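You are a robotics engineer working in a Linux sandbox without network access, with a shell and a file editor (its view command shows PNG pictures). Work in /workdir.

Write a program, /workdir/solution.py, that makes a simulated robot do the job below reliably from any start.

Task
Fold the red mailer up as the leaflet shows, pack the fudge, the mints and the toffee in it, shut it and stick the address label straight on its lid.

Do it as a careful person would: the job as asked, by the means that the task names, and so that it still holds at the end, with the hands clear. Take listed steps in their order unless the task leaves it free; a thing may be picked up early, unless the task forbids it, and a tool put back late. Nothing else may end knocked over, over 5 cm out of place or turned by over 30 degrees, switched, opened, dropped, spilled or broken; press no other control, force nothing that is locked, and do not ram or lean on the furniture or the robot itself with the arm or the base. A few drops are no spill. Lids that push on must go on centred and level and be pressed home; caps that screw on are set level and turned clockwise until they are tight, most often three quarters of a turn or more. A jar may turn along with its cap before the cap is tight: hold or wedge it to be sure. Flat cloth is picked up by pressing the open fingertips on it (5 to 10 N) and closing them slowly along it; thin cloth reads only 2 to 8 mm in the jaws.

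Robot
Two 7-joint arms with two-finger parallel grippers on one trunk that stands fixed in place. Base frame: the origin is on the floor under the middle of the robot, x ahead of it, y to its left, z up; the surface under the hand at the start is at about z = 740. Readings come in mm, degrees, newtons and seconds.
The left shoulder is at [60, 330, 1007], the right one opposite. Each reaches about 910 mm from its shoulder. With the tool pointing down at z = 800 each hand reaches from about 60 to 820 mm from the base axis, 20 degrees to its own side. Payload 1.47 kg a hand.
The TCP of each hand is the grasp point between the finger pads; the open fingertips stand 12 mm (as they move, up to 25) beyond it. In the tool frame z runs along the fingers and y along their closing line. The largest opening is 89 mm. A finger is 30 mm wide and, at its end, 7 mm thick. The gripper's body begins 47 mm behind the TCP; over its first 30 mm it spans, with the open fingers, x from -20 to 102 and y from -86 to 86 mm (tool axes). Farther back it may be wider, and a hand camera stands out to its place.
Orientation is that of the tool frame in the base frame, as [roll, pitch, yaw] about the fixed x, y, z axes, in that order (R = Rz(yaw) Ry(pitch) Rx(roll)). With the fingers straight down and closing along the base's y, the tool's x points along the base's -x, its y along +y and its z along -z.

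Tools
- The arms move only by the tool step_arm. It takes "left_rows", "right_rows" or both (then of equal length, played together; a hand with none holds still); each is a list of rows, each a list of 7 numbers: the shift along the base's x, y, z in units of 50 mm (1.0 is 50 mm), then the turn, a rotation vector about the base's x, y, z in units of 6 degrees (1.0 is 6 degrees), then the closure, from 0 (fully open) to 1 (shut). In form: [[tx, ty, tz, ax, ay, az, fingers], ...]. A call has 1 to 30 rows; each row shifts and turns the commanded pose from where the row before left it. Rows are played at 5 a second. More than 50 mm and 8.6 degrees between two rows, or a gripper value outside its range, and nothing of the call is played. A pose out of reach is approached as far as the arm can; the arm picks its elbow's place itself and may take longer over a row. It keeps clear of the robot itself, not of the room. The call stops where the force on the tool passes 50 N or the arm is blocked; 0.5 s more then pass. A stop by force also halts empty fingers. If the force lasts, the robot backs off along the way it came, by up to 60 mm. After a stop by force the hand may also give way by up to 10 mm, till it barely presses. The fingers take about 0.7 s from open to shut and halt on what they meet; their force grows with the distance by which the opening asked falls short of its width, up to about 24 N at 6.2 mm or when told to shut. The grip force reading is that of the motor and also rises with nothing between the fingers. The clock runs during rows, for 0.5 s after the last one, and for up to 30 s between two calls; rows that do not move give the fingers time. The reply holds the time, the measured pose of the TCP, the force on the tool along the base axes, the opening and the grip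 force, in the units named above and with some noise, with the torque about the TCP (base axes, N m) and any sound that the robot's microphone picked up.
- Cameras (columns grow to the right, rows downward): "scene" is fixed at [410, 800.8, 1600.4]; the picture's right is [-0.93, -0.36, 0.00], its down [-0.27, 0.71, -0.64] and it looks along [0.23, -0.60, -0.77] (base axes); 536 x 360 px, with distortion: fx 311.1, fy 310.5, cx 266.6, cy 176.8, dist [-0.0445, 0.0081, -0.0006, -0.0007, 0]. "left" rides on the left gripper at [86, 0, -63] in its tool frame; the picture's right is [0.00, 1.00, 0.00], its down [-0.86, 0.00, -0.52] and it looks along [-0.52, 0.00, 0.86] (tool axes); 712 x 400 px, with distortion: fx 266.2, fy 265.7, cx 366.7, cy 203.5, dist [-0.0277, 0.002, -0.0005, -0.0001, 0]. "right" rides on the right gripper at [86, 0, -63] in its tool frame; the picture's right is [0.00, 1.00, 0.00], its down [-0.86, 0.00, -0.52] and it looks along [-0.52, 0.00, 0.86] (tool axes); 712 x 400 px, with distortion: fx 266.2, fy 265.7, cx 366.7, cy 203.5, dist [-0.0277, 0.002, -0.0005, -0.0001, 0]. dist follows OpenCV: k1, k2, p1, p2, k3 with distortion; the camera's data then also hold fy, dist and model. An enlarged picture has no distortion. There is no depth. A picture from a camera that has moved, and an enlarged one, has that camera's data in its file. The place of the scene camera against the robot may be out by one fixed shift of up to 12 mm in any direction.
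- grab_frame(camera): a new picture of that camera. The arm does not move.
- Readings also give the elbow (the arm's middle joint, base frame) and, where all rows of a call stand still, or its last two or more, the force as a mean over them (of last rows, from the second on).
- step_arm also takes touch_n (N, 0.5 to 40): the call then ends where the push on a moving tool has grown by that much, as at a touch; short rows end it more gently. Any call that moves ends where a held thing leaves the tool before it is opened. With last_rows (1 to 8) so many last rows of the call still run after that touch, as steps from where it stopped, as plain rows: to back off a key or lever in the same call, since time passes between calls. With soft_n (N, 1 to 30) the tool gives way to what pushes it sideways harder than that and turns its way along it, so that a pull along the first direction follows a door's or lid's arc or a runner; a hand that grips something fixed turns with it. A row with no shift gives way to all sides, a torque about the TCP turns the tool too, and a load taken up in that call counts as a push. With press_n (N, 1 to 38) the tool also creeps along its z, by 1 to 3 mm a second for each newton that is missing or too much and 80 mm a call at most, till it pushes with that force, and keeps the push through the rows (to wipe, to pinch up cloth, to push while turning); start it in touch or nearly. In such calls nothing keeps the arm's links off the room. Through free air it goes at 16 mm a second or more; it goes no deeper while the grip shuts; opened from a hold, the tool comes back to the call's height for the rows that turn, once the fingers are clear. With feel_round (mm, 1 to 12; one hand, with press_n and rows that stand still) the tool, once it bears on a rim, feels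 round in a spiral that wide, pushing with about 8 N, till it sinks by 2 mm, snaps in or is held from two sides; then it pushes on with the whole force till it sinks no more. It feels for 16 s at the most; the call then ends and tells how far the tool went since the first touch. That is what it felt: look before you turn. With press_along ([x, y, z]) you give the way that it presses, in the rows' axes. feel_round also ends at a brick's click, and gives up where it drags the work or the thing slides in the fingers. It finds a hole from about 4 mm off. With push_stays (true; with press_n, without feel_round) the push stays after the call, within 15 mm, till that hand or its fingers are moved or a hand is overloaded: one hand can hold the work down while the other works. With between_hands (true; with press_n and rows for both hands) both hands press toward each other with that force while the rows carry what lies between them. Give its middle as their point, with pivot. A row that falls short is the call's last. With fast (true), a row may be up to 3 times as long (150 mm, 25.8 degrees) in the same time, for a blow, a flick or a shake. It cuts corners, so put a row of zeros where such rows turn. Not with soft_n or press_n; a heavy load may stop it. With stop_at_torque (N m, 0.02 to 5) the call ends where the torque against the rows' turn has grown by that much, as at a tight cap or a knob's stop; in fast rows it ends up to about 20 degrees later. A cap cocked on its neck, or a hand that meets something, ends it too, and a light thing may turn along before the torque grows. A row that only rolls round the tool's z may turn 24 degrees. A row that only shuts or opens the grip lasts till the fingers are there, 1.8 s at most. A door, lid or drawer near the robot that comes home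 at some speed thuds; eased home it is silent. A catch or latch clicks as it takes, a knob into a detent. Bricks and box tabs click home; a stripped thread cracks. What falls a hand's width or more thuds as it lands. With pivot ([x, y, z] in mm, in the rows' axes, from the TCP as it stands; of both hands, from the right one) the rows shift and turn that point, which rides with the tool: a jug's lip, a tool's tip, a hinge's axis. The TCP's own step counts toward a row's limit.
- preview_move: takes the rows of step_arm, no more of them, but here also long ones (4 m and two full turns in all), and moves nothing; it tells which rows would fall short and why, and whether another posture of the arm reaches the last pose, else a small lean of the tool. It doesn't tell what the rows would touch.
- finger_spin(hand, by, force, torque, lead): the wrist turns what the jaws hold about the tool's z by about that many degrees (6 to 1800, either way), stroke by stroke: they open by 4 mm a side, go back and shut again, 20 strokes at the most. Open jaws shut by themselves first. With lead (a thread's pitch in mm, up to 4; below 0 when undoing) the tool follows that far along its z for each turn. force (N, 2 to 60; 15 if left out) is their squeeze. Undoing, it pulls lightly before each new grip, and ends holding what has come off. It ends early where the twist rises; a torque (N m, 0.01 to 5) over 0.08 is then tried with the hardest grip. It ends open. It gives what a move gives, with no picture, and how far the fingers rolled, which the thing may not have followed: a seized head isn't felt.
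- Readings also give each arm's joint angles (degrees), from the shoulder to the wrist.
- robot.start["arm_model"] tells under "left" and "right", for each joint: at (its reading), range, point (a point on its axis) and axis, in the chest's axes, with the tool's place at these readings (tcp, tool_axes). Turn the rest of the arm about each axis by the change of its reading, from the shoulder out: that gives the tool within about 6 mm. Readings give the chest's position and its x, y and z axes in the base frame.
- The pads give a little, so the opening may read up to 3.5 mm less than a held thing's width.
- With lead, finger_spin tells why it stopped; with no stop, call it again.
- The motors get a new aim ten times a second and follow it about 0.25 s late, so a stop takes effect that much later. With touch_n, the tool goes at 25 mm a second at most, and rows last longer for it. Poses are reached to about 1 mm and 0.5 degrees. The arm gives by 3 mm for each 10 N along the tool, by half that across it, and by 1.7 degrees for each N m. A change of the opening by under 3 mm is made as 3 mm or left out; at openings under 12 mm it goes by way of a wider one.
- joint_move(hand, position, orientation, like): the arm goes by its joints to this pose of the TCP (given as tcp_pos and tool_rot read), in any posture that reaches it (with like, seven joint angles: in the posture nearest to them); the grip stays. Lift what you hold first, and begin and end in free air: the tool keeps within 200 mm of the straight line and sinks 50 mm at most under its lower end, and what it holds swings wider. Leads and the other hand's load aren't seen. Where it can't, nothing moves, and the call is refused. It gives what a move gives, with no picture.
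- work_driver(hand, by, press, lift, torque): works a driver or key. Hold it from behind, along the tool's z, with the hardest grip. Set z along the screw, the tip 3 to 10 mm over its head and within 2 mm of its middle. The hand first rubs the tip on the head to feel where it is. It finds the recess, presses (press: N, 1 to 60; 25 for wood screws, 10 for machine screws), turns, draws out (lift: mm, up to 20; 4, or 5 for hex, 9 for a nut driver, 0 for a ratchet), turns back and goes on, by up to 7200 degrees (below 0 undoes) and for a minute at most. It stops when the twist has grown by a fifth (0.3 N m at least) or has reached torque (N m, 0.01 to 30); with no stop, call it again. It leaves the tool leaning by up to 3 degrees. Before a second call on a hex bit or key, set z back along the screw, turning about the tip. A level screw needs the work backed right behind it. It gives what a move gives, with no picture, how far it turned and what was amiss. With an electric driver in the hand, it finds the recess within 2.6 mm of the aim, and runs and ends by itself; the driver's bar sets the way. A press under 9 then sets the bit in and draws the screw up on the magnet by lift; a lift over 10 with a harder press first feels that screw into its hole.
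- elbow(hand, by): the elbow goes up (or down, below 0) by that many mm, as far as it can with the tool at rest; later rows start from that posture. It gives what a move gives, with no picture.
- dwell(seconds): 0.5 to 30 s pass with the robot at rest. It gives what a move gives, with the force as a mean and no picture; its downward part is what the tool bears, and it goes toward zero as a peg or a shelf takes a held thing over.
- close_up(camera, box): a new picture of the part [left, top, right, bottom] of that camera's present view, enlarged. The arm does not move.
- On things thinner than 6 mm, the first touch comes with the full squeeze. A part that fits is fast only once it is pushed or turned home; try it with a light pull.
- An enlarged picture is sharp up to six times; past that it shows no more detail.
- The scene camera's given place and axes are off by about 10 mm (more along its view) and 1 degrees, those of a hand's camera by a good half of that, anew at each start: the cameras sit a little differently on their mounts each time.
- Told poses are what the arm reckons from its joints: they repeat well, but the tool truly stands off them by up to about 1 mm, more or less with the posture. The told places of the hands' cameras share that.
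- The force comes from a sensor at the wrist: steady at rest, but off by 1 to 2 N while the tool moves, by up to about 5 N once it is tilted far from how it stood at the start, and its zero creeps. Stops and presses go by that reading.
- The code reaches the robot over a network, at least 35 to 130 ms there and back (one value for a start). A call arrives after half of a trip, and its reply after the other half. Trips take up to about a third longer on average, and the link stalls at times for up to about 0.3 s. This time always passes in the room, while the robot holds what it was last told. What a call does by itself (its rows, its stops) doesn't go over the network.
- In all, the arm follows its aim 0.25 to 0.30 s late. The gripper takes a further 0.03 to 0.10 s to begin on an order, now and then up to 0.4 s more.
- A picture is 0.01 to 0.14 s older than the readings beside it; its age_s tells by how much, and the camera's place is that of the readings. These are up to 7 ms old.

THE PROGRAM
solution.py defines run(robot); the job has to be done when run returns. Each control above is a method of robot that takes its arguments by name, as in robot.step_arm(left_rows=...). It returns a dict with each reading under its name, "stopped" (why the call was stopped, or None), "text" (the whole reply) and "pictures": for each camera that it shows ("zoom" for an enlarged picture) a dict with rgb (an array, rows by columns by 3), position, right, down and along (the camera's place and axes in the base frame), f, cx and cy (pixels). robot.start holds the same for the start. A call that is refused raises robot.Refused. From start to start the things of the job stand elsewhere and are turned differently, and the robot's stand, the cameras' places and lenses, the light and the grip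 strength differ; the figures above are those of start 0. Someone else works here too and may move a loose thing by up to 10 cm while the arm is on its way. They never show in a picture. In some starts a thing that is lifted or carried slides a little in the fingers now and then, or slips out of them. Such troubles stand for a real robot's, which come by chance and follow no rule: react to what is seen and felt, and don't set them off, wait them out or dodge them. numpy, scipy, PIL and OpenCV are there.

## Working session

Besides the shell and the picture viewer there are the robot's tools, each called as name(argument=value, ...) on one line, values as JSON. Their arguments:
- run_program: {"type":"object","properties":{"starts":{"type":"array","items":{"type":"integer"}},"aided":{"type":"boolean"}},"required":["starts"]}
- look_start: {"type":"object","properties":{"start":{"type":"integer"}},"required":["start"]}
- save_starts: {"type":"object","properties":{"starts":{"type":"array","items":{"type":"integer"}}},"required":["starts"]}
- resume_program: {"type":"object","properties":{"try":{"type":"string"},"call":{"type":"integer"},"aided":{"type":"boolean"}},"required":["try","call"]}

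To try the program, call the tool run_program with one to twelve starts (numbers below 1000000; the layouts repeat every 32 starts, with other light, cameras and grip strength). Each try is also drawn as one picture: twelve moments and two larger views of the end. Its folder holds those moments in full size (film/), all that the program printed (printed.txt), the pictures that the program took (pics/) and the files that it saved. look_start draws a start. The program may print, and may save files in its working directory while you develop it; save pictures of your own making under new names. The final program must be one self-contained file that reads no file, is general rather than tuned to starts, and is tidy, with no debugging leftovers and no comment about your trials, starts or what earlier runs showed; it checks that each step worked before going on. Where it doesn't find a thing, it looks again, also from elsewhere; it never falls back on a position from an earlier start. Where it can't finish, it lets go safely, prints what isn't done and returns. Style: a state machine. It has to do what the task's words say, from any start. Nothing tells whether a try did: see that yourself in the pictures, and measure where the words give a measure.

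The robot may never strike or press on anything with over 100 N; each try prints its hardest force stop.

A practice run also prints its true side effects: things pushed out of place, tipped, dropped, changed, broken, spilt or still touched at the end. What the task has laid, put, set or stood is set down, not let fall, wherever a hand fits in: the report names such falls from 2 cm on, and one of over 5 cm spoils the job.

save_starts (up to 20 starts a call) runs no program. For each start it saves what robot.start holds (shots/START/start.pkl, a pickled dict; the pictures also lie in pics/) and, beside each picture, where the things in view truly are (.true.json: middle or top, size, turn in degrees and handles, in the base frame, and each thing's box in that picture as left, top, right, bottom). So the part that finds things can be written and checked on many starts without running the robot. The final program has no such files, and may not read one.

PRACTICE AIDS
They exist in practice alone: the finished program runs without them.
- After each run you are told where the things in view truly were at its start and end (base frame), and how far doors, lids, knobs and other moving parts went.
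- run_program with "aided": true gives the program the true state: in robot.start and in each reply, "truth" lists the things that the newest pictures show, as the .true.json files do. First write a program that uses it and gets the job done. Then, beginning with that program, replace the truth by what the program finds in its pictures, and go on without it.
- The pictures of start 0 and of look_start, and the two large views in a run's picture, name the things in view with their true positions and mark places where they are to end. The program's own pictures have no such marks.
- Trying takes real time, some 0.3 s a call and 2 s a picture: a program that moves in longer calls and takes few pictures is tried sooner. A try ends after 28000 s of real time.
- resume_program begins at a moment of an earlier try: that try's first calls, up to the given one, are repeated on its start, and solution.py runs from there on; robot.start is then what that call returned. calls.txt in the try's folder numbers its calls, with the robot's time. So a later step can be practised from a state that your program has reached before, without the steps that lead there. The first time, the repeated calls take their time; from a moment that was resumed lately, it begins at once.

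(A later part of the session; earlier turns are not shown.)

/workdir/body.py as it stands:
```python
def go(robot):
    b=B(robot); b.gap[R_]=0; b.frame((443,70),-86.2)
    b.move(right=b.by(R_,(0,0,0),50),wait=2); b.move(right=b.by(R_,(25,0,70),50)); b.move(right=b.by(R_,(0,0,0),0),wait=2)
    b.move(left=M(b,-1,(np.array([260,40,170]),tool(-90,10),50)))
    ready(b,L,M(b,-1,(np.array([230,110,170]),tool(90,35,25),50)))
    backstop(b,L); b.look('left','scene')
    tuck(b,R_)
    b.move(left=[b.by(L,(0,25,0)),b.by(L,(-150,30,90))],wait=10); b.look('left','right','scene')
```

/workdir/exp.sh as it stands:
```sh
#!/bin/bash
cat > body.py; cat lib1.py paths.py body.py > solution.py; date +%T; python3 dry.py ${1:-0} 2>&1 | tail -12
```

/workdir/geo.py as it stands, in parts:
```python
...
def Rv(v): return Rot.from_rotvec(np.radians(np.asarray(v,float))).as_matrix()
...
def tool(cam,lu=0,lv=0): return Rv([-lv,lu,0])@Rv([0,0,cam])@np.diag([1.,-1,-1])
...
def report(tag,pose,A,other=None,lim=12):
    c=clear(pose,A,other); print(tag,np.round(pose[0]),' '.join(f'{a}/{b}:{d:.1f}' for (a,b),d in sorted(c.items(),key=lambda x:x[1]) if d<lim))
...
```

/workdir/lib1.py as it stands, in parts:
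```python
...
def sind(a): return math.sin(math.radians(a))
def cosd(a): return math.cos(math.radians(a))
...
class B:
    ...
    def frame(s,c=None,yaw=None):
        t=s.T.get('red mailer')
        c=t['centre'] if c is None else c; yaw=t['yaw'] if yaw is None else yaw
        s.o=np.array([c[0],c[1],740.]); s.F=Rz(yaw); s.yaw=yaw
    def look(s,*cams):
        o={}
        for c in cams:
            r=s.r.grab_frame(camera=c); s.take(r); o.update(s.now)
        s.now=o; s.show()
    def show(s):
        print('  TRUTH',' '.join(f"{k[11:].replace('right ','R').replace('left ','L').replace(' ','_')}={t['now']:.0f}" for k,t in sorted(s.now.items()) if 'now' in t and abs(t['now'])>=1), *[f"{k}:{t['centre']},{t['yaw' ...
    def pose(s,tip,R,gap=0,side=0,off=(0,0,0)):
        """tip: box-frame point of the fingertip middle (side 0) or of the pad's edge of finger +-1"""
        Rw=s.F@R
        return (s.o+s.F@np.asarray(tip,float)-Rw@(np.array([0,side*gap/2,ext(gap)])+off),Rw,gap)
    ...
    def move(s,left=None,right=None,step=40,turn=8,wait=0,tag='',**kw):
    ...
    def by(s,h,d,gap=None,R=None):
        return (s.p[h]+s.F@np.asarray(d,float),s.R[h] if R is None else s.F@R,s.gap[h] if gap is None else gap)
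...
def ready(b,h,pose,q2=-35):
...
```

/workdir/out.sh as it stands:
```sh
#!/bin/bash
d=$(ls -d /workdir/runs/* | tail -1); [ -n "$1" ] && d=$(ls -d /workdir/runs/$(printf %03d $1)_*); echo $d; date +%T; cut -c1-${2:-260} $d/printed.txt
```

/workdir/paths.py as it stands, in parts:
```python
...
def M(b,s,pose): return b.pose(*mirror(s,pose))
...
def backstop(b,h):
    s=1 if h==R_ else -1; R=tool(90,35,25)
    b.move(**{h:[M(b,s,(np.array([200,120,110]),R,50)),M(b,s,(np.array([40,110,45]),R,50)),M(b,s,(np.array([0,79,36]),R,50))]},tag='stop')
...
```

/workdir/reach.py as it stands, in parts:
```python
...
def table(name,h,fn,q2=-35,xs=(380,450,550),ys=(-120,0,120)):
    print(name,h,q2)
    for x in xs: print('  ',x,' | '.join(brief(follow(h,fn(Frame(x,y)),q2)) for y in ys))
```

View /workdir/start0/pics/000_scene.png

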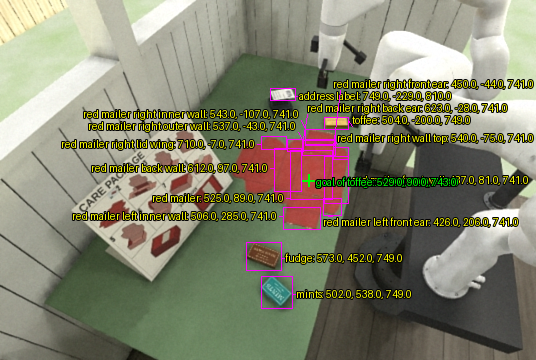

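```bash
cd /workdir && ls runs/041_start0 runs/041_start0/film; ls runs/041_start0/pics | tail -50 | tr '\n' ' '; cat geo.py; cat dry.py; cat mont.py; cat vis.py; cat runs/024_start0/solution.py | sed -n '/^def go/,$p'
```

```text
runs/041_start0:
calls.txt
film
film.png
log.pkl
pics
printed.txt
solution.py
state.pkl

runs/041_start0/film:
00_293s.png
01_345s.png
02_386s.png
03_443s.png
04_465s.png
05_468s.png
06_472s.png
07_475s.png
08_479s.png
09_483s.png
10_489s.png
11_498s.png
349_right.json 349_right.png 350_scene.json 350_scene.png 352_right.json 352_right.png 353_scene.json 353_scene.png 355_right.json 355_right.png 356_scene.json 356_scene.png 358_right.json 358_right.png 359_scene.json 359_scene.png 361_right.json 361_right.png 362_scene.json 362_scene.png 364_right.json 364_right.png 365_scene.json 365_scene.png 367_right.json 367_right.png 368_scene.json 368_scene.png 370_right.json 370_right.png 371_scene.json 371_scene.png 373_right.json 373_right.png 374_scene.json 374_scene.png 377_right.json 377_right.png 378_scene.json 378_scene.png 380_right.json 380_right.png 381_scene.json 381_scene.png 383_left.json 383_left.png 384_right.json 384_right.png 385_scene.json 385_scene.png """offline clearance model: gripper (boxes) against the mailer's panels (point clouds), in the box frame"""
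import numpy as np, math, cv2
from scipy.spatial.transform import Rotation as Rot
def Rv(v): return Rot.from_rotvec(np.radians(np.asarray(v,float))).as_matrix()
def ext(gap): return 55*math.sqrt(1-((gap-18)/110)**2)-30.55
def tool(cam,lu=0,lv=0): return Rv([-lv,lu,0])@Rv([0,0,cam])@np.diag([1.,-1,-1])
def fill(poly,st=3):
    poly=np.array(poly,'f4'); lo,hi=poly.min(0),poly.max(0)
    g=np.stack(np.meshgrid(np.arange(lo[0],hi[0],st*1.5),np.arange(lo[1],hi[1],st*1.5)),-1).reshape(-1,2)
    g=[p for p in g if cv2.pointPolygonTest(poly,(float(p[0]),float(p[1])),False)>=0]
    for a,b in zip(poly,np.roll(poly,-1,0)): g+=list(np.linspace(a,b,int(np.linalg.norm(b-a)/2)+2))
    return np.array(g)
SH={ # (along hinge, away from hinge)
 'base':[(-103.2,-59),(103.2,-59),(103.2,59),(-103.2,59)],
 'wall':[(-99.8,0),(99.8,0),(99.8,58),(-99.8,58)],
 'ear':[(3,0),(56,0),(56,40),(44,54),(3,54)],
 'lid':[(-91.5,0),(91.5,0),(91.5,114.3),(-91.5,114.3)],
 'wing':[(3,0),(106,0),(101,30),(89,48),(49,48)],
 'flap':[(-86,0),(86,0),(84,35),(68,51.4),(-68,51.4),(-84,35)],
 'outer':[(-60,0),(60,0),(60,58),(-60,58)],'top':[(-57,0),(57,0),(57,6.8),(-57,6.8)],
 'inner':[(-55,0),(55,0),(52,57),(38,57),(38,60),(-38,60),(-38,57),(-52,57)]}
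PT={k:fill(v) for k,v in SH.items()}
def cs(a): return math.cos(math.radians(a)),math.sin(math.radians(a))
def frames(A):
    """name -> (shape, origin, along, away)"""
    g=lambda k:A.get(k,0); U,V,Z=np.eye(3); out={'base':('base',1.4*Z,U,V)}
    def fold(d,n,a): c,s=cs(a); return c*d+s*n,c*n-s*d
    for nm,sg in (('front',-1),('back',1)):
        o=np.array([0,sg*59,1.4]); d,n=fold(sg*V,Z,g(nm)); out[nm]=('wall',o,U,d)
        for sn,s in (('L',-1),('R',1)):
            out[sn+nm]=('ear',o+s*99.8*U,d,fold(s*U,n,g(sn+nm))[0])
    o=o+58.3*d; d,n=fold(d,n,g('lid')); out['lid']=('lid',o,U,d)
    out['flap']=('flap',o+114.3*d,U,fold(d,n,g('flap'))[0])
    for sn,s in (('L',-1),('R',1)):
        out[sn+'wing']=('wing',o+s*91.5*U,d,fold(s*U,n,g(sn+'wing'))[0])
        p=np.array([s*103.2,0,1.4]); e,m=s*U,Z
        for k,l in (('outer',58),('top',6.8),('inner',57)):
            e,m=fold(e,m,g(sn+k)); out[sn+k]=(k,p,V,e); p=p+l*e
    return out
def panels(A): return {k:o+PT[s][:,:1]*a+PT[s][:,1:]*b for k,(s,o,a,b) in frames(A).items()}
def parts(gap):
    """name, centre, axes, half sizes in the tool frame, origin at the fingertip middle"""
    e=ext(gap); I=np.eye(3); P=[]
    def box(n,x,y,z): P.append((n,np.array([sum(x),sum(y),sum(z)])/2-[0,0,e],I,np.abs([x[1]-x[0],y[1]-y[0],z[1]-z[0]])/2))
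    def bar(n,a,b,w,h,ax):
        a,b=np.array(a,float),np.array(b,float); d=b-a; l=np.linalg.norm(d); d/=l
        P.append((n,(a+b)/2-[0,0,e],np.stack([ax,np.cross(d,ax),d],1),np.array([w,h,l/2+h*.5])))
    el=[np.interp(gap,[0,30,60,88.7],v) for v in ([47,60,73,82],[-43,-50,-60,-72])]
    for s in (-1,1):
        box('pad',(-15,15),(s*gap/2,s*(gap/2+6.5)),(e-41,e))
        box('pad',(-9,9),(s*(gap/2+6.5),s*(gap/2+13)),(e-45,e-8.5))
        k=(0,s*(gap/2+9),e-46)
        bar('link',k,(0,s*el[0],el[1]),13,7,I[0]); bar('link',(0,s*el[0],el[1]),(0,s*42,-85),13,7,I[0]); bar('link',k,(0,s*(14+gap*.15),-60),13,6,I[0])
    box('body',(-24,24),(-52,52),(-48,-80)); box('body',(-31,31),(-52,52),(-80,-120)); box('body',(-38,38),(-48,48),(-120,-165))
    box('wrist',(-42,42),(-42,42),(-165,-290)); box('block',(-60,-30),(-21,21),(-128,-84))
    bar('cam',(101,0,-92),(88,0,-70),15,14,I[1]); bar('cam',(36,0,-126),(95,0,-90),6,6,I[1])
    return P
def corners(c,A,h): return c+(np.array([[i,j,k] for i in(-1,1) for j in(-1,1) for k in(-1,1)])*h)@A.T
def cloud(tip,R,gap):
    g=np.linspace(-1,1,7); G=np.stack(np.meshgrid(g,g,g),-1).reshape(-1,3); G=G[np.abs(G).max(1)==1]
    return np.vstack([np.asarray(tip)+(c+(G*h)@A.T)@R.T for n,c,A,h in parts(gap)])
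def clear(pose,A=None,other=None,pts=None):
    """{(part,panel):distance}"""
    tip,R,gap=pose; pts=dict(pts or panels(A)); out={}
    if other is not None: pts['HAND']=cloud(*other)
    names=list(pts); allp=(np.vstack([pts[k] for k in names])-tip)@R; idx=np.cumsum([0]+[len(pts[k]) for k in names])[:-1]
    for n,c,X,h in parts(gap):
        q=np.abs((allp-c)@X)-h; d=np.linalg.norm(np.maximum(q,0),axis=1)+np.minimum(q.max(1),0)
        for k,m in zip(names,np.minimum.reduceat(d,idx)): out[n,k]=min(out.get((n,k),1e9),m-(0 if k=='HAND' else 1.35))
        out[n,'table']=min(out.get((n,'table'),1e9),(np.asarray(tip)+corners(c,X,h)@R.T)[:,2].min())
    return out
def report(tag,pose,A,other=None,lim=12):
    c=clear(pose,A,other); print(tag,np.round(pose[0]),' '.join(f'{a}/{b}:{d:.1f}' for (a,b),d in sorted(c.items(),key=lambda x:x[1]) if d<lim))
def draw(states,path='pics/g.png',az=(-60,),el=25,s=1.2,size=(420,400)):
    rows=[]
    for a in az:
        ims=[]
        for A,poses in states:
            ca,sa=cs(a); ce,se=cs(el); w=np.array([ca*ce,sa*ce,se]); r=np.array([-sa,ca,0]); up=np.cross(w,r)
            im=np.full((size[1],size[0],3),255,'u1'); F=[]
            for k,(sh,o,x,y) in frames(A).items():
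                P=np.array([o+p[0]*x+p[1]*y for p in SH[sh]]); F.append((-1e3 if P[:,2].max()<4 else P.mean(0)@w,P,(60,60,220)))
            for tip,R,gap in poses:
                for n,c,X,h in parts(gap):
                    if n!='wrist': P=np.asarray(tip)+corners(c,X,h)@R.T; F.append((P.mean(0)@w,P,(70,70,70) if n!='body' else (200,200,200)))
            for d,P,col in sorted(F,key=lambda f:f[0]):
                q=np.stack([size[0]/2+(P@r)*s,size[1]*.8-(P@up)*s],1).astype('i4'); q=cv2.convexHull(q) if len(P)==8 and col[2]!=220 else q
                o=im.copy(); cv2.fillPoly(o,[q],col); im=cv2.addWeighted(o,.6,im,.4,0); cv2.polylines(im,[q],True,(0,0,0))
            ims.append(im)
        rows.append(np.hstack(ims))
    cv2.imwrite(path,np.vstack(rows))
"""dry run of solution.py on a kinematic stand-in: reports reach slack; usage dry.py [start | state.pkl]"""
import sys,pickle,json,numpy as np,importlib.util,io,contextlib
from scipy.spatial.transform import Rotation as Rot
spec=importlib.util.spec_from_file_location('s','solution.py'); S=importlib.util.module_from_spec(spec); spec.loader.exec_module(S)
class Fake:
    class Refused(Exception): pass
    def __init__(s,a):
        if a.isdigit():
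            s.start=pickle.load(open(f'shots/{a}/start.pkl','rb')); T={}
            for c in ('scene','left','right'):
                for t in json.load(open(f'shots/{a}/pics/000_{c}.true.json'))['things']: T[t['name']]=t
            s.start['truth']=list(T.values())
        else: s.start=pickle.load(open(a,'rb'))
        s.st=dict(s.start); s.n=0; s.st['stopped']=None; s.st['text']=''; s.worst={}
    def step_arm(s,**k):
        s.n+=1; n=0
        for h in ('left','right'):
            rows=k.get(h+'_rows')
            if rows is None: continue
            n=len(rows); p=np.array(s.st[h+'_tcp_pos'],float); R=S.Rm(s.st[h+'_tool_rot']); w=1e9
            for r in rows:
                assert np.linalg.norm(r[:3])<=1.001 and np.linalg.norm(r[3:6])*6<=8.61,r
                p=p+50*np.array(r[:3]); R=S.Rv(6*np.array(r[3:6]))@R; w=min(w,S.slack(h,p,R))
            if w<25: print(f'call {s.n} {h} slack {w:.0f} at {p.round()}',file=sys.stderr)
            s.st[h+'_tcp_pos']=list(p); s.st[h+'_tool_rot']=list(Rot.from_matrix(R).as_euler('xyz',degrees=True)); s.st[h+'_finger_gap']=round(88.7*(1-rows[-1][6]),1)
            s.st[h+'_force']=[0,0,0]; s.st.pop(h+'_mean force',None)
        s.st['clock']+=n*.2+.6
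        return dict(s.st)
    def grab_frame(s,**k): s.n+=1; return dict(s.st)
    close_up=dwell=grab_frame
f=Fake(sys.argv[1] if len(sys.argv)>1 else '0')
with contextlib.redirect_stdout(io.StringIO()): S.run(f)
print('dry ok: calls',f.n,'clock',round(f.st['clock']))
import sys,glob
from PIL import Image,ImageDraw
# usage: mont.py run pattern [cols] [scale] [first] [count]
run=glob.glob(f'runs/{int(sys.argv[1]):03d}_*')[0]; pat=sys.argv[2] if len(sys.argv)>2 else '*'
cols=int(sys.argv[3]) if len(sys.argv)>3 else 2; sc=float(sys.argv[4]) if len(sys.argv)>4 else 1
a=int(sys.argv[5]) if len(sys.argv)>5 else 0; n=int(sys.argv[6]) if len(sys.argv)>6 else 99
fs=[f for f in sorted(glob.glob(f'{run}/pics/{pat}.png')) if '/000_' not in f] if not pat.startswith('/') else sorted(glob.glob(run+pat))
fs=fs[a:][:n]
ims=[Image.open(f).convert('RGB') for f in fs]
w=int(max(i.width for i in ims)*sc);h=int(max(i.height for i in ims)*sc)
W=Image.new('RGB',(w*cols,h*((len(ims)+cols-1)//cols)))
for k,(f,i) in enumerate(zip(fs,ims)):
    i=i.resize((int(i.width*sc),int(i.height*sc)),Image.LANCZOS); ImageDraw.Draw(i).text((3,3),f.split('/')[-1],fill=(255,255,0)); W.paste(i,((k%cols)*w,(k//cols)*h))
W.save('pics/m.png'); print(len(fs),W.size)
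import numpy as np, json, cv2
from PIL import Image
def load(path):
    c=json.load(open(path.replace('.png','.json'))); c['rgb']=np.array(Image.open(path).convert('RGB')); return c
def project(c,P):
    d=np.asarray(P,float)-np.asarray(c['position'])
    z=d@np.asarray(c['along']); x=d@np.asarray(c['right'])/z; y=d@np.asarray(c['down'])/z
    k=c.get('dist')
    if k is not None:
        r2=x*x+y*y; f=1+k[0]*r2+k[1]*r2*r2+k[4]*r2**3
        x,y=x*f+2*k[2]*x*y+k[3]*(r2+2*x*x), y*f+k[2]*(r2+2*y*y)+2*k[3]*x*y
    return np.stack([c['f']*x+c['cx'],c.get('fy',c['f'])*y+c['cy']],-1),z
def ortho(c,o,yaw,ur,vr,z,s=3):
    u=np.arange(ur[0],ur[1],1/s); v=np.arange(vr[1],vr[0],-1/s)
    U,V=np.meshgrid(u,v); a=np.radians(yaw)
    P=np.stack([o[0]+U*np.cos(a)-V*np.sin(a),o[1]+U*np.sin(a)+V*np.cos(a),np.full_like(U,z)],-1)
    q,zz=project(c,P)
    return cv2.remap(c['rgb'],q[...,0].astype('f4'),q[...,1].astype('f4'),cv2.INTER_CUBIC)
def grid(im,ur,vr,s,st=20):
    im=im.copy()
    for u in range(int(np.ceil(ur[0]/st))*st,ur[1],st):
        for v in range(int(np.ceil(vr[0]/st))*st,vr[1],st):
            cv2.circle(im,(int((u-ur[0])*s),int((vr[1]-v)*s)),1,(255,255,255),-1)
        cv2.putText(im,str(u),(int((u-ur[0])*s)-10,12),0,.35,(255,255,0))
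    for v in range(int(np.ceil(vr[0]/st))*st,vr[1],st): cv2.putText(im,str(v),(2,int((vr[1]-v)*s)+4),0,.35,(255,255,0))
    return im
def go(robot):
    b=B(robot); b.frame()
    ve=372-b.o[0]
    RB=ori(0); RA=ori(90,0,45)
    b.move(left=b.pose((-30,-63,60),RB,88.7),right=b.pose((150,215,170),RA,0))
    b.move(left=b.pose((-30,-63,7),RB,88.7)); b.move(left=b.pose((-30,-63,0),RB,88.7),step=3,wait=1)
    flat=(b.p[L],b.R[L],88.7)
    b.move(left=[turned(b,flat,(0,ve,0),(1,0,0),a) for a in (6,12,18,25)],turn=3,wait=2,tag='tilt'); b.look('left')
    b.move(right=[b.pose((120,222,108),RA,0),b.pose((70,222,62),RA,0)],step=15,tag='under'); b.look('left')
    b.move(left=[turned(b,flat,(0,ve,0),(1,0,0),a) for a in (18,12,6,0,-3)],turn=3,wait=2,tag='flat'); b.look('left')
    b.hold(L,20)
    W=[(196,114),(156,142),(108,157),(68,160),(34,155)]
    for v,z in W:
        b.move(right=b.pose((70,v,z),RA,0),step=10,wait=2,tag=f'w{v}'); b.look('left')
    b.move(right=[b.pose((70,v,z),RA,0) for v,z in W[::-1]],step=15,wait=2); b.look('left'); b.frame()
    RS=ori(-90,180,25)
    b.move(left=[b.by(L,(0,0,60)),b.pose((-190,0,70),RS,0),b.pose((-190,0,10),RS,0)])
    b.hold(L,22); b.look('left')
    b.move(right=[b.pose((70,v,z),RA,0) for v,z in W[1:]+[(8,148),(-17,138)]],step=10,wait=2,tag=f'w'); b.look('right')
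    R2=ori(90)
    def wall(th,r,u=40): return b.pose((u,59+r*cosd(th)+14+1.4,1.4+r*sind(th)+1),R2,0)
    for t in (.2,.4,.6,.8,1):
        b.move(right=b.pose((70-30*t,-17+64*t,138-92*t),ori(90,0,45*(1-t)),0),step=5,wait=2,touch_n=12,tag='slide'); b.look('right')
    for th in (130,140,148,154,160):
        b.move(right=wall(th,52),step=4,wait=2,tag=f'o{th}'); b.look('right')
    b.look('scene')
    b.move(right=[wall(t,56) for t in (150,135,120,105)]+[b.pose((60,100,70),R2,0),b.pose((240,100,110),R2,0)],step=12,wait=2); b.look('left','right')
```

View /workdir/runs/041_start0/film.png

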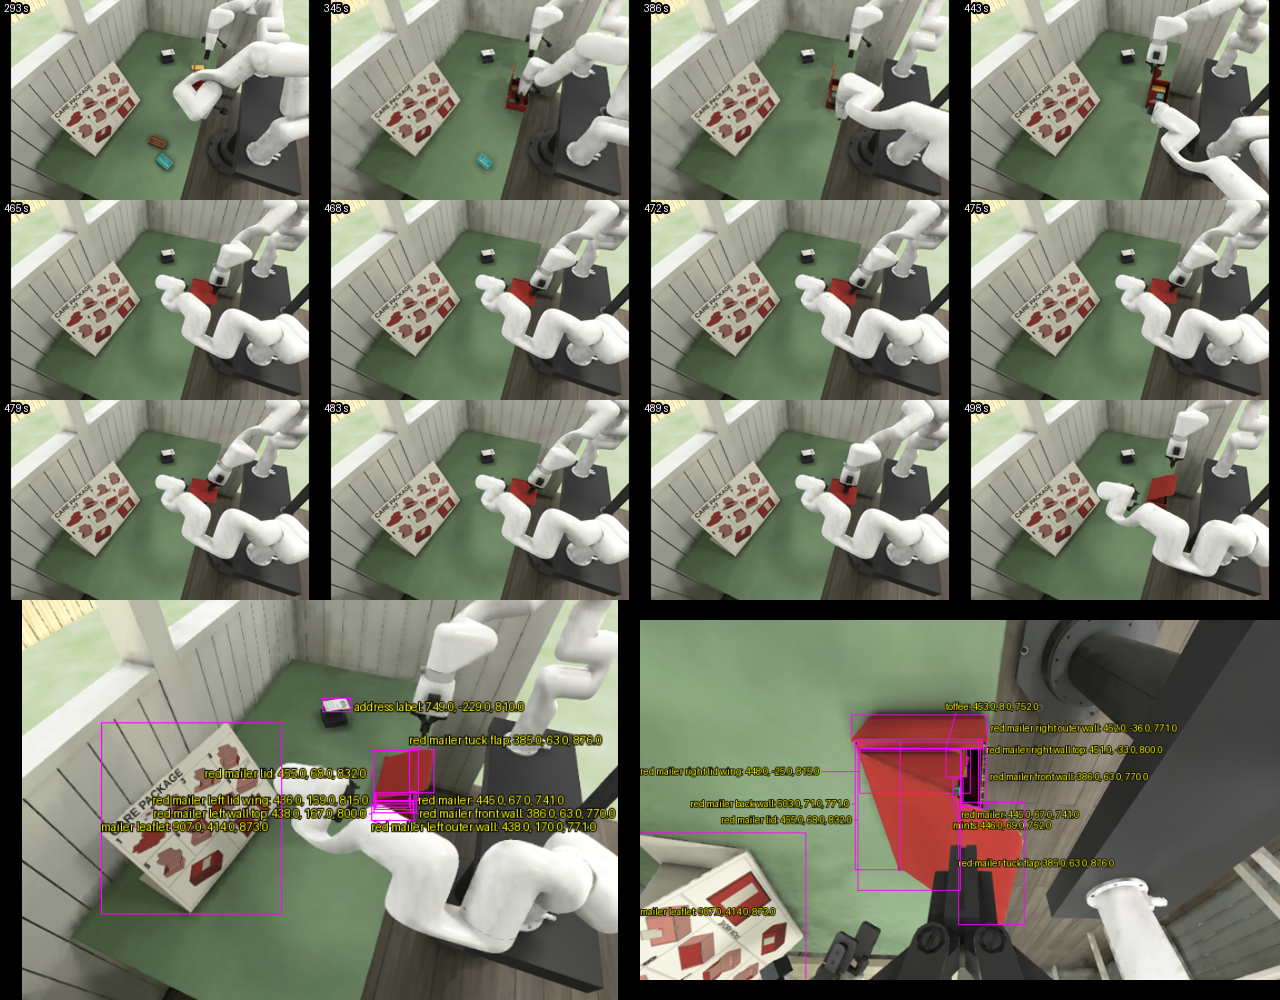

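```bash
cd /workdir && ./out.sh 41 220 | cut -c1-220 | head -70; cat reach.py; cat kin.py
```

```text
/workdir/runs/041_start0
20:02:55
ready left [ 117.   -54.5 -107.1   90.7  -12.    89.    15.5] [ 116.8  -55.2 -106.6   90.6  -12.6   89.1   15.9] [216.9, 530.1, 1162.0] 453.1
 455.5 stop       l [-0.3 79.1 36.2] F[ 0.   0.5 -0.4] g50.0
  TRUTH back_wall=90 Lback_ear=90 Linner_wall=97 Llid_wing=90 Louter_wall=90 Lwall_top=82 Rinner_wall=94 Rlid_wing=91 red mailer:[443.0, 70.0, 741.0],-86.0,0
 457.7 behind     r [  5.   80.6 210.3] F[ 0.3 -0.1  0.6] g0.0
 462.7 lid        r [  5.3 -87.6  93.3] F[0.4 0.1 1.1] g0.0
  TRUTH back_wall=91 front_wall=90 Lback_ear=90 Linner_wall=97 Llid_wing=90 Louter_wall=90 Lwall_top=82 lid=76 Rlid_wing=91 tuck_flap=3 red mailer:[440.0, 68.0, 741.0],-87.0,0
 464.9 (85, 17)   r [  5.  -90.8  68.3] F[-0.4 -0.1  1.5] g0.0
  TRUTH back_wall=91 front_wall=90 Lback_ear=90 Linner_wall=97 Louter_wall=90 Lwall_top=82 lid=86 Rfront_ear=90 Rinner_wall=94 Rlid_wing=91 Router_wall=90 Rwall_top=86 tuck_flap=3 red mailer:[440.0, 68.0, 741.0],-87.0,0
 466.5 (86, 35)   r [  4.7 -89.2  59.2] F[ 2.1 -2.8  9.8] g0.0
  TRUTH back_wall=91 front_wall=90 Lback_ear=90 Linner_wall=97 Louter_wall=90 Lwall_top=82 lid=88 Rfront_ear=90 Rinner_wall=94 Rlid_wing=91 Router_wall=90 Rwall_top=86 tuck_flap=15 red mailer:[440.0, 68.0, 742.0],-87.0,0
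 467.9 (84, 55)   r [  3.3 -84.9  54.8] F[ 0.9 -4.4 10.4] g0.0
  TRUTH back_wall=91 front_wall=91 Lback_ear=90 Linner_wall=97 Louter_wall=90 Lwall_top=82 lid=87 Rfront_ear=90 Rinner_wall=94 Rlid_wing=91 Router_wall=90 Rwall_top=86 tuck_flap=26 red mailer:[443.0, 67.0, 741.0],-89.0,0
 469.1 (81, 70)   r [  2.8 -80.5  53.4] F[-0.1 -6.5  9.1] g0.0
  TRUTH back_wall=91 front_wall=91 Lback_ear=90 Linner_wall=97 Louter_wall=90 Lwall_top=82 lid=88 Rfront_ear=90 Rinner_wall=94 Rlid_wing=91 Router_wall=90 Rwall_top=86 tuck_flap=30 red mailer:[445.0, 68.0, 741.0],-88.0,0
 470.5 (77, 80)   r [  3.3 -75.5  57.9] F[-1.1 -4.   5.6] g0.0
  TRUTH back_wall=91 front_wall=91 Lback_ear=90 Linner_wall=97 Louter_wall=90 Lwall_top=82 lid=88 Rfront_ear=90 Rinner_wall=94 Rlid_wing=91 Router_wall=90 Rwall_top=86 tuck_flap=23 red mailer:[447.0, 67.0, 741.0],-87.0,0
 471.9 (73, 86)   r [  5.2 -70.8  62.9] F[ 0.1 -0.9  1.3] g0.0
  TRUTH back_wall=91 front_wall=91 Lback_ear=90 Linner_wall=97 Louter_wall=90 Lwall_top=82 lid=88 Rfront_ear=90 Rinner_wall=94 Rlid_wing=91 Router_wall=90 Rwall_top=86 tuck_flap=14 red mailer:[446.0, 67.0, 741.0],-87.0,0
 473.3 (69, 90)   r [  5.2 -68.   70.9] F[ 0.1 -1.   1.1] g0.0
  TRUTH back_wall=91 front_wall=91 Lback_ear=90 Linner_wall=97 Louter_wall=90 Lwall_top=82 lid=84 Rfront_ear=90 Rinner_wall=94 Rlid_wing=91 Router_wall=90 Rwall_top=86 tuck_flap=14 red mailer:[445.0, 67.0, 741.0],-86.0,0
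 474.7 (65, 94)   r [  4.2 -64.5  78.4] F[-0.1 -0.8  1. ] g0.0
  TRUTH back_wall=91 front_wall=91 Lback_ear=90 Louter_wall=90 Lwall_top=82 lid=81 Rfront_ear=90 Rinner_wall=94 Rlid_wing=91 Router_wall=90 Rwall_top=86 tuck_flap=14 red mailer:[445.0, 67.0, 741.0],-86.0,0
 476.1 (61, 97)   r [  4.9 -62.   85.5] F[-0.3 -0.4  0.7] g0.0
  TRUTH back_wall=91 front_wall=91 Lback_ear=90 Louter_wall=90 Lwall_top=82 lid=78 Rfront_ear=90 Rinner_wall=94 Rlid_wing=91 Router_wall=90 Rwall_top=86 tuck_flap=13 red mailer:[445.0, 67.0, 741.0],-86.0,0
 477.2 (59, 100)  r [  5.1 -58.5  88.6] F[-0.1 -0.7  0.8] g0.0
  TRUTH back_wall=91 front_wall=91 Lback_ear=90 Louter_wall=90 Lwall_top=82 lid=77 Rfront_ear=90 Rinner_wall=94 Rlid_wing=91 Router_wall=90 Rwall_top=86 tuck_flap=13 red mailer:[445.0, 67.0, 741.0],-86.0,0
 478.5 (59, 108)  r [  5.1 -56.1  86.6] F[-0.5 -0.5  1.4] g0.0
  TRUTH back_wall=91 front_wall=91 Lback_ear=90 Louter_wall=90 Lwall_top=82 lid=78 Rfront_ear=90 Rinner_wall=94 Rlid_wing=91 Router_wall=90 Rwall_top=86 tuck_flap=13 red mailer:[445.0, 67.0, 741.0],-86.0,0
 479.9 (63, 108)  r [  4.7 -58.5  78.5] F[-0.7 -0.1  1.4] g0.0
  TRUTH back_wall=91 front_wall=91 Lback_ear=90 Louter_wall=90 Lwall_top=82 lid=82 Rfront_ear=90 Rinner_wall=94 Rlid_wing=91 Router_wall=90 Rwall_top=86 tuck_flap=13 red mailer:[445.0, 67.0, 741.0],-86.0,0
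 481.2 (67, 107)  r [  5.2 -60.5  70.3] F[-0.2 -0.8  1.3] g0.0
  TRUTH back_wall=91 front_wall=91 Lback_ear=90 Linner_wall=97 Louter_wall=90 Lwall_top=82 lid=85 Rfront_ear=90 Rinner_wall=94 Rlid_wing=91 Router_wall=90 Rwall_top=86 tuck_flap=13 red mailer:[445.0, 67.0, 741.0],-86.0,0
 482.4 (69, 106)  r [  4.3 -62.1  66.7] F[-0.5 -1.   1.3] g0.0
  TRUTH back_wall=91 front_wall=91 Lback_ear=90 Linner_wall=97 Louter_wall=90 Lwall_top=82 lid=87 Rfront_ear=90 Rinner_wall=94 Rlid_wing=91 Router_wall=90 Rwall_top=86 tuck_flap=13 red mailer:[445.0, 67.0, 741.0],-86.0,0
  TRUTH back_wall=91 front_wall=91 Lback_ear=90 Llid_wing=90 Louter_wall=90 lid=58 Rfront_ear=90 Rinner_wall=94 Rlid_wing=91 Router_wall=90 Rwall_top=86 tuck_flap=13 red mailer:[445.0, 67.0, 741.0],-86.0,0
 489.0 shut       r [ -0.1 -39.   65.9] F[-0.4 -0.3  2.3] g0.0
  TRUTH back_wall=91 front_wall=91 Lback_ear=90 Linner_wall=97 Llid_wing=90 Louter_wall=90 Lwall_top=82 lid=88 Rfront_ear=90 Rinner_wall=94 Rlid_wing=91 Router_wall=90 Rwall_top=86 tuck_flap=9 red mailer:[445.0, 67.0, 74
  TRUTH back_wall=91 front_wall=91 Lback_ear=90 Llid_wing=90 Louter_wall=90 lid=54 Rlid_wing=91 Router_wall=90 Rwall_top=86 tuck_flap=9 red mailer:[445.0, 67.0, 741.0],-86.0,0
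  TRUTH back_wall=91 front_wall=91 Lback_ear=90 Llid_wing=90 Louter_wall=90 Lwall_top=82 lid=54 Rlid_wing=91 Router_wall=90 Rwall_top=86 tuck_flap=9 red mailer:[445.0, 67.0, 741.0],-86.0,0
import pickle
from lib1 import *
exec(open('paths.py').read())
D=pickle.load(open('shots/0/start.pkl','rb')); AR={h:Arm(D,h) for h in HANDS}
class Frame:
    def __init__(s,x,y,yaw=-90): s.o=np.array([x,y,740.]); s.F=Rz(yaw)
    pose=B.pose
def start(h,pose,q2=-35):
    best=None
    for q7 in (-120,0,120):
        like=np.array([90,q2,-65,125,0,60,q7]); q,e=AR[h].ik(like,pose[0],pose[1],n=30); like[6]=q[6]; q,e=AR[h].ik(q,pose[0],pose[1],like,n=25)
        if best is None or e<best[1]-.5: best=q,e
    return best
def follow(h,poses,q2=-35,q=None):
    a=AR[h]; e=0
    if q is None: q,e=start(h,poses[0],q2)
    Q=[q]; worst=e
    for A,Bp in zip(poses,poses[1:]):
        w=Rot.from_matrix(Bp[1]@A[1].T).as_rotvec(); n=max(1,math.ceil(max(np.linalg.norm(Bp[0]-A[0])/20,np.linalg.norm(w)/.07)))
        for t in np.arange(1,n+1)/n:
            for i in range(3): q,e=a.step(q,A[0]+(Bp[0]-A[0])*t,Rot.from_rotvec(w*t).as_matrix()@A[1])
            worst=max(worst,e); Q.append(q)
    Q=np.array(Q); m=np.minimum(Q-a.rng[:,0],a.rng[:,1]-Q).min(0)
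    return dict(err=round(worst,1),j=int(m.argmin())+1,m=round(m.min()),q6=round(abs(Q[:,5]).min()),q4=round(Q[:,3].max()),Q=Q)
def brief(r): return f"e{r['err']:<4.0f}j{r['j']}:{r['m']:<3} w{r['q6']:<3}k{r['q4']}" if r['err']>1 or r['m']<12 or r['q6']<12 or r['q4']>165 else f"ok {r['m']:<3} w{r['q6']:<3}k{r['q4']}   "
def table(name,h,fn,q2=-35,xs=(380,450,550),ys=(-120,0,120)):
    print(name,h,q2)
    for x in xs: print('  ',x,' | '.join(brief(follow(h,fn(Frame(x,y)),q2)) for y in ys))
import numpy as np, pickle, math
from scipy.spatial.transform import Rotation as Rot
np.set_printoptions(suppress=True,precision=1,linewidth=200)
def rod(a,t):
    K=np.array([[0,-a[2],a[1]],[a[2],0,-a[0]],[-a[1],a[0],0]]); return np.eye(3)+math.sin(t)*K+(1-math.cos(t))*K@K
class Arm:
    def __init__(s,start,h):
        m=start['arm_model'][h]; s.q0=np.array(m['at']); s.rng=np.array(m['range']); c=np.array(start['chest position'])
        s.P=np.array(m['point'])+c; s.A=np.array(m['axis']); s.A/=np.linalg.norm(s.A,axis=1)[:,None]; s.t=np.array(m['tcp'])+c; s.R=np.array(m['tool_axes']).T; s.h=h
    def fk(s,q):
        R=np.eye(3); t=np.zeros(3); P=[];A=[]
        for p,a,d in zip(s.P,s.A,np.radians(q-s.q0)):
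            P.append(R@p+t); A.append(R@a); Q=rod(a,d); t=t+R@(p-Q@p); R=R@Q
        return R@s.t+t,R@s.R,np.array(P),np.array(A)
    def step(s,q,p,R,w=200,damp=5,bias=None):
        t,Q,P,A=s.fk(q); J=np.vstack([np.cross(A,t-P).T,w*A.T]); e=np.r_[p-t,w*Rot.from_matrix(R@Q.T).as_rotvec()]
        Ji=J.T@np.linalg.inv(J@J.T+damp**2*np.eye(6)); d=Ji@e
        if bias is not None: d=d+(np.eye(7)-Ji@J)@np.radians(bias)
        d=np.degrees(d); d*=min(1,15/max(1e-9,abs(d).max()))
        return np.clip(q+d,*s.rng.T),np.linalg.norm(e)
    def ik(s,q,p,R,like=None,n=60):
        for i in range(n):
            q,e=s.step(q,p,R,bias=None if like is None or i>n-8 else .3*(like-q))
            if like is None and e<.05: break
        return q,e
if __name__=='__main__':
    d=pickle.load(open('shots/0/start.pkl','rb'))
    from lib1 import *
    for r in ('036','037','038'):
        e=pickle.load(open(f'runs/{r}_start0/state.pkl','rb'))
        for h in ('left','right'):
            a=Arm(d,h); t,R,P,A=a.fk(np.array(e[h+'_joint angles'])); print(t-e[h+'_tcp_pos'],rv(R@Rm(e[h+'_tool_rot']).T),P[3]-e[h+'_elbow'])
    for h,s in (('left',1),('right',-1)):
        a=Arm(d,h)
        for q1 in (90,70,50,30,10):
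            like=np.array([s*q1,0,s*(-q1+20),130,0,60,-90 if s<0 else 90.])
            q,e=a.ik(like,np.array([450,s*150,900]),Rz(180)@np.diag([1.,-1,-1]),like); print(h,q,round(e,2),a.fk(q)[2][3])
    for s in range(0,32,3):
        d=pickle.load(open(f'shots/{s}/start.pkl','rb')); print(s,d['left_tcp_pos'],d['left_tool_rot'],d['left_joint angles'],d['right_tcp_pos'],d['right_joint angles'],d['chest position'])
```

```bash
cd /workdir && cat > t.py <<'E'
from reach import *
import geo
def fp(lam,cam,phi,u=50,r=25,lid=0):
    R=Rv([phi+lid,0,0])@tool(cam,lam); h=np.array([0,59-114.3*sind(lid),59.7+114.3*cosd(lid)])
    return h+Rv([phi+lid,0,0])@[u,0,r],R,2.7
A=dict(front=90,back=90,Lfront=90,Rfront=90,Lback=90,Rback=90,Louter=90,Router=90,Ltop=90,Rtop=90,Linner=90,Rinner=90,Lwing=90,Rwing=90)
for lam,cam,u,r in ((20,0,10,20),(45,0,40,25),(45,180,40,25),(60,0,45,30),(60,180,45,30),(75,180,55,33)):
    for phi in (90,110): geo.report(f'{lam},{cam},{phi}',fp(lam,cam,phi,u,r),dict(A,flap=phi),lim=8)
    for top in (40,110):
        table(f'lam {lam} cam {cam} top {top}',R_,lambda F:[F.pose(*fp(lam,cam,p,u,r)) for p in np.linspace(0,top,6)],xs=(400,480,560))
E
time python3 t.py
```

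```text
20,0,90 [ 10.  39. 174.] pad/flap:-0.0 link/flap:5.3
20,0,110 [ 10.  40. 167.] pad/flap:-0.0 link/flap:5.3
lam 20 cam 0 top 40 right -35
   400 e0   j4:17  w3  k164 | e58  j7:0   w4  k147 | e0   j7:15  w1  k135
   480 e0   j4:27  w0  k154 | e4   j7:11  w0  k139 | e0   j4:57  w1  k124
   560 e0   j7:36  w2  k134 | e0   j7:1   w10 k120 | e44  j1:0   w30 k103
lam 20 cam 0 top 110 right -35
   400 e24  j6:0   w2  k176 | e284 j5:0   w4  k167 | e79  j2:0   w0  k144
   480 e113 j6:0   w2  k163 | e35  j2:0   w1  k151 | e0   j2:25  w0  k132
   560 e73  j1:0   w3  k148 | e239 j5:0   w8  k142 | e206 j1:0   w29 k126
45,0,90 [ 40.  34. 174.] pad/flap:-0.0 link/flap:5.2 link/Rwing:5.8
45,0,110 [ 40.  36. 165.] link/Rwing:-7.7 pad/flap:-0.0 body/Rwing:4.1 link/flap:5.2
lam 45 cam 0 top 40 right -35
   400 e0   j4:12  w1  k169 | e0   j4:18  w3  k163 | e0   j1:29  w2  k149
   480 e0   j4:28  w1  k153 | e0   j4:32  w2  k149 | e0   j1:18  w0  k136
   560 e0   j4:44  w5  k137 | e0   j1:37  w1  k132 | e0   j1:14  w1  k120
lam 45 cam 0 top 110 right -35
   400 e14  j4:3   w0  k178 | e14  j6:0   w0  k168 | e45  j1:0   w0  k152
   480 e0   j2:6   w1  k163 | e0   j6:8   w0  k155 | e31  j1:0   w2  k141
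   560 e0   j2:19  w1  k145 | e0   j1:14  w2  k139 | e48  j1:0   w3  k127
45,180,90 [ 40.  34. 174.] pad/flap:-0.0 link/flap:5.2 link/Rwing:5.8
45,180,110 [ 40.  36. 165.] link/Rwing:-7.7 pad/flap:-0.0 body/Rwing:4.1 link/flap:5.2
lam 45 cam 180 top 40 right -35
   400 e0   j4:12  w1  k169 | e0   j4:18  w2  k163 | e0   j1:29  w2  k149
   480 e0   j4:28  w1  k153 | e0   j4:32  w2  k149 | e0   j1:18  w0  k136
   560 e0   j4:45  w6  k136 | e0   j1:38  w1  k132 | e0   j1:14  w1  k119
lam 45 cam 180 top 110 right -35
   400 e0   j4:3   w0  k178 | e19  j6:0   w0  k168 | e45  j1:0   w0  k152
   480 e0   j2:14  w1  k162 | e0   j6:7   w0  k155 | e31  j1:0   w2  k141
   560 e0   j2:22  w1  k145 | e0   j1:13  w2  k139 | e52  j1:0   w2  k127
60,0,90 [ 45.  29. 174.] link/Rwing:-3.8 pad/flap:-0.0 pad/Rwing:6.6 link/flap:7.4
60,0,110 [ 45.  31. 164.] link/Rwing:-8.2 pad/flap:-0.0 pad/Rwing:2.2 link/flap:7.4
lam 60 cam 0 top 40 right -35
   400 ok 18  w15 k163    | e0   j4:20  w0  k161 | e0   j4:31  w0  k150
   480 ok 34  w15 k147    | e0   j4:34  w1  k147 | e0   j1:34  w1  k137
   560 ok 47  w19 k131    | e0   j1:43  w3  k130 | e0   j1:25  w0  k121
lam 60 cam 0 top 110 right -35
   400 e0   j4:9   w0  k172 | e0   j2:4   w1  k168 | e0   j1:13  w1  k153
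   480 e0   j2:0   w0  k156 | e4   j2:0   w2  k153 | e0   j1:18  w1  k141
   560 e29  j2:0   w3  k140 | e40  j2:0   w0  k137 | e0   j1:18  w1  k125
60,180,90 [ 45.  29. 174.] link/Rwing:-3.8 pad/flap:-0.0 pad/Rwing:6.6 link/flap:7.4
60,180,110 [ 45.  31. 164.] link/Rwing:-8.2 pad/flap:-0.0 pad/Rwing:2.2 link/flap:7.4
lam 60 cam 180 top 40 right -35
   400 ok 18  w15 k163    | e0   j4:19  w0  k162 | e0   j4:30  w0  k151
   480 ok 34  w15 k147    | e0   j4:34  w1  k147 | e0   j1:35  w1  k137
   560 ok 46  w19 k131    | e0   j1:43  w3  k130 | e0   j1:26  w0  k121
lam 60 cam 180 top 110 right -35
   400 e54  j2:0   w0  k171 | e1   j7:0   w2  k168 | e0   j1:9   w1  k153
   480 e62  j2:0   w0  k156 | e0   j2:0   w1  k153 | e0   j1:15  w1  k141
   560 e55  j2:0   w3  k139 | e43  j2:0   w0  k136 | e0   j1:17  w1  k125
75,180,90 [ 55.  26. 174.] pad/Rwing:-0.2 pad/flap:-0.0 link/Rwing:3.1
75,180,110 [ 55.  28. 163.] pad/Rwing:-4.6 link/Rwing:-2.5 pad/flap:-0.0
lam 75 cam 180 top 40 right -35
   400 ok 28  w32 k153    | e0   j4:25  w6  k156 | e0   j4:32  w0  k149
   480 ok 36  w32 k138    | ok 38  w12 k140    | e0   j2:37  w1  k134
   560 ok 35  w36 k121    | ok 35  w19 k123    | e0   j1:31  w6  k117
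lam 75 cam 180 top 110 right -35
   400 e56  j2:0   w26 k159 | e17  j2:0   w0  k161 | e5   j7:0   w0  k152
   480 e56  j2:0   w26 k144 | e28  j2:0   w4  k145 | e8   j7:0   w1  k138
   560 e47  j2:0   w30 k127 | e30  j2:0   w12 k128 | e16  j2:0   w0  k122
real	0m4.733s
user	0m4.724s
sys	0m0.077s
```

```bash
cd /workdir && python3 - <<'E'
import re
s=open('lib1.py').read()
s=s.replace("""    def show(s):
        print('  TRUTH',' '.join(f"{k[11:].replace('right ','R').replace('left ','L').replace(' ','_')}={t['now']:.0f}" for k,t in sorted(s.now.items()) if 'now' in t and abs(t['now'])>=1)""","""    only=None
    def show(s):
        print('  TRUTH',' '.join(f"{k[11:].replace('right ','R').replace('left ','L').replace(' ','_')}={t['now']:.0f}" for k,t in sorted(s.now.items()) if 'now' in t and abs(t['now'])>=1 and (s.only is None or k[11:] in s.only))""")
open('lib1.py','w').write(s)
E
cat >> paths.py <<'E'
def hinge(l): return np.array([0,59-114.3*sind(l),59.7+114.3*cosd(l)])
def edgepose(l,f,lean=10,u=0):
    a=l+f; d=np.array([0,-sind(a),cosd(a)]); n=np.array([0,cosd(a),sind(a)])
    c=hinge(l)+1.35*n+(51.4*d if a<90 else 36.4*d-[0,15,0])
    return c+[u,0,6.5*sind(lean)],tool(90,lean),0
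E
./exp.sh runs/040_start0/state.pkl <<'E'
def go(robot):
    b=B(robot); b.gap[R_]=0; b.frame((443,70),-86.2); b.only=('lid','tuck flap','back wall')
    b.move(left=M(b,-1,(np.array([260,40,170]),tool(-90,10),50)))
    ready(b,L,M(b,-1,(np.array([230,110,170]),tool(90,35,25),50)))
    def kink(l,f,d=2):
        Q=Rv([l+f,0,0]); return b.pose(hinge(l)+Q@[10,0,9]-[0,0,d],Q@tool(0,20),0)
    for l,f in ((0,0),(-3,12),(-6,24),(-6,36)):
        b.move(right=kink(l,f),turn=4,wait=1,tag=f'kink{f}'); b.look('left','scene')
    b.move(right=kink(0,18,0),turn=4,wait=1); b.move(right=b.by(R_,(0,0,0),40),wait=2)
    b.move(right=b.by(R_,(20,-18,60),40)); b.look('left','scene')
    a=edgepose(0,18)
    b.move(right=b.pose(a[0]+[0,0,25],a[1],0)); b.look('right','scene'); b.frame()
    for l,f in ((0,18),(0,30),(0,45),(0,60),(0,75),(0,90),(0,110)):
        b.move(right=b.pose(*edgepose(l,f)),step=5,wait=1,tag=f'e{l},{f}'); b.look('right','scene')
    backstop(b,L)
    for l,f in ((10,103),(25,98),(40,96),(52,100),(58,107),(61,112),(65,112),(69,111),(72,110)):
        b.move(right=b.pose(*edgepose(l,f)),step=5,wait=1,tag=f'e{l},{f}'); b.look('right','scene')
    b.move(right=b.by(R_,(0,-20,3)),step=5,wait=3,tag='off'); b.look('right','scene')
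    b.move(right=[b.by(R_,(0,0,70)),b.pose((0,-30,135),tool(90,10),0)],step=20); b.look('right','scene')
    b.move(right=b.pose((0,-35,100),tool(90,10),0),step=20)
    b.move(right=b.pose((0,-40,58),tool(90,10),0),step=5,touch_n=12,tag='shut'); b.look('right','scene')
    b.move(right=[b.by(R_,(0,0,30)),b.by(R_,(100,0,120))],step=20,wait=10); b.look('right','scene')
    b.move(left=[b.by(L,(0,25,0)),b.by(L,(-150,30,90))],wait=10); b.only=None; b.look('left','right','scene')
E
```

```text
20:08:22
dry ok: calls 88 clock 504
```

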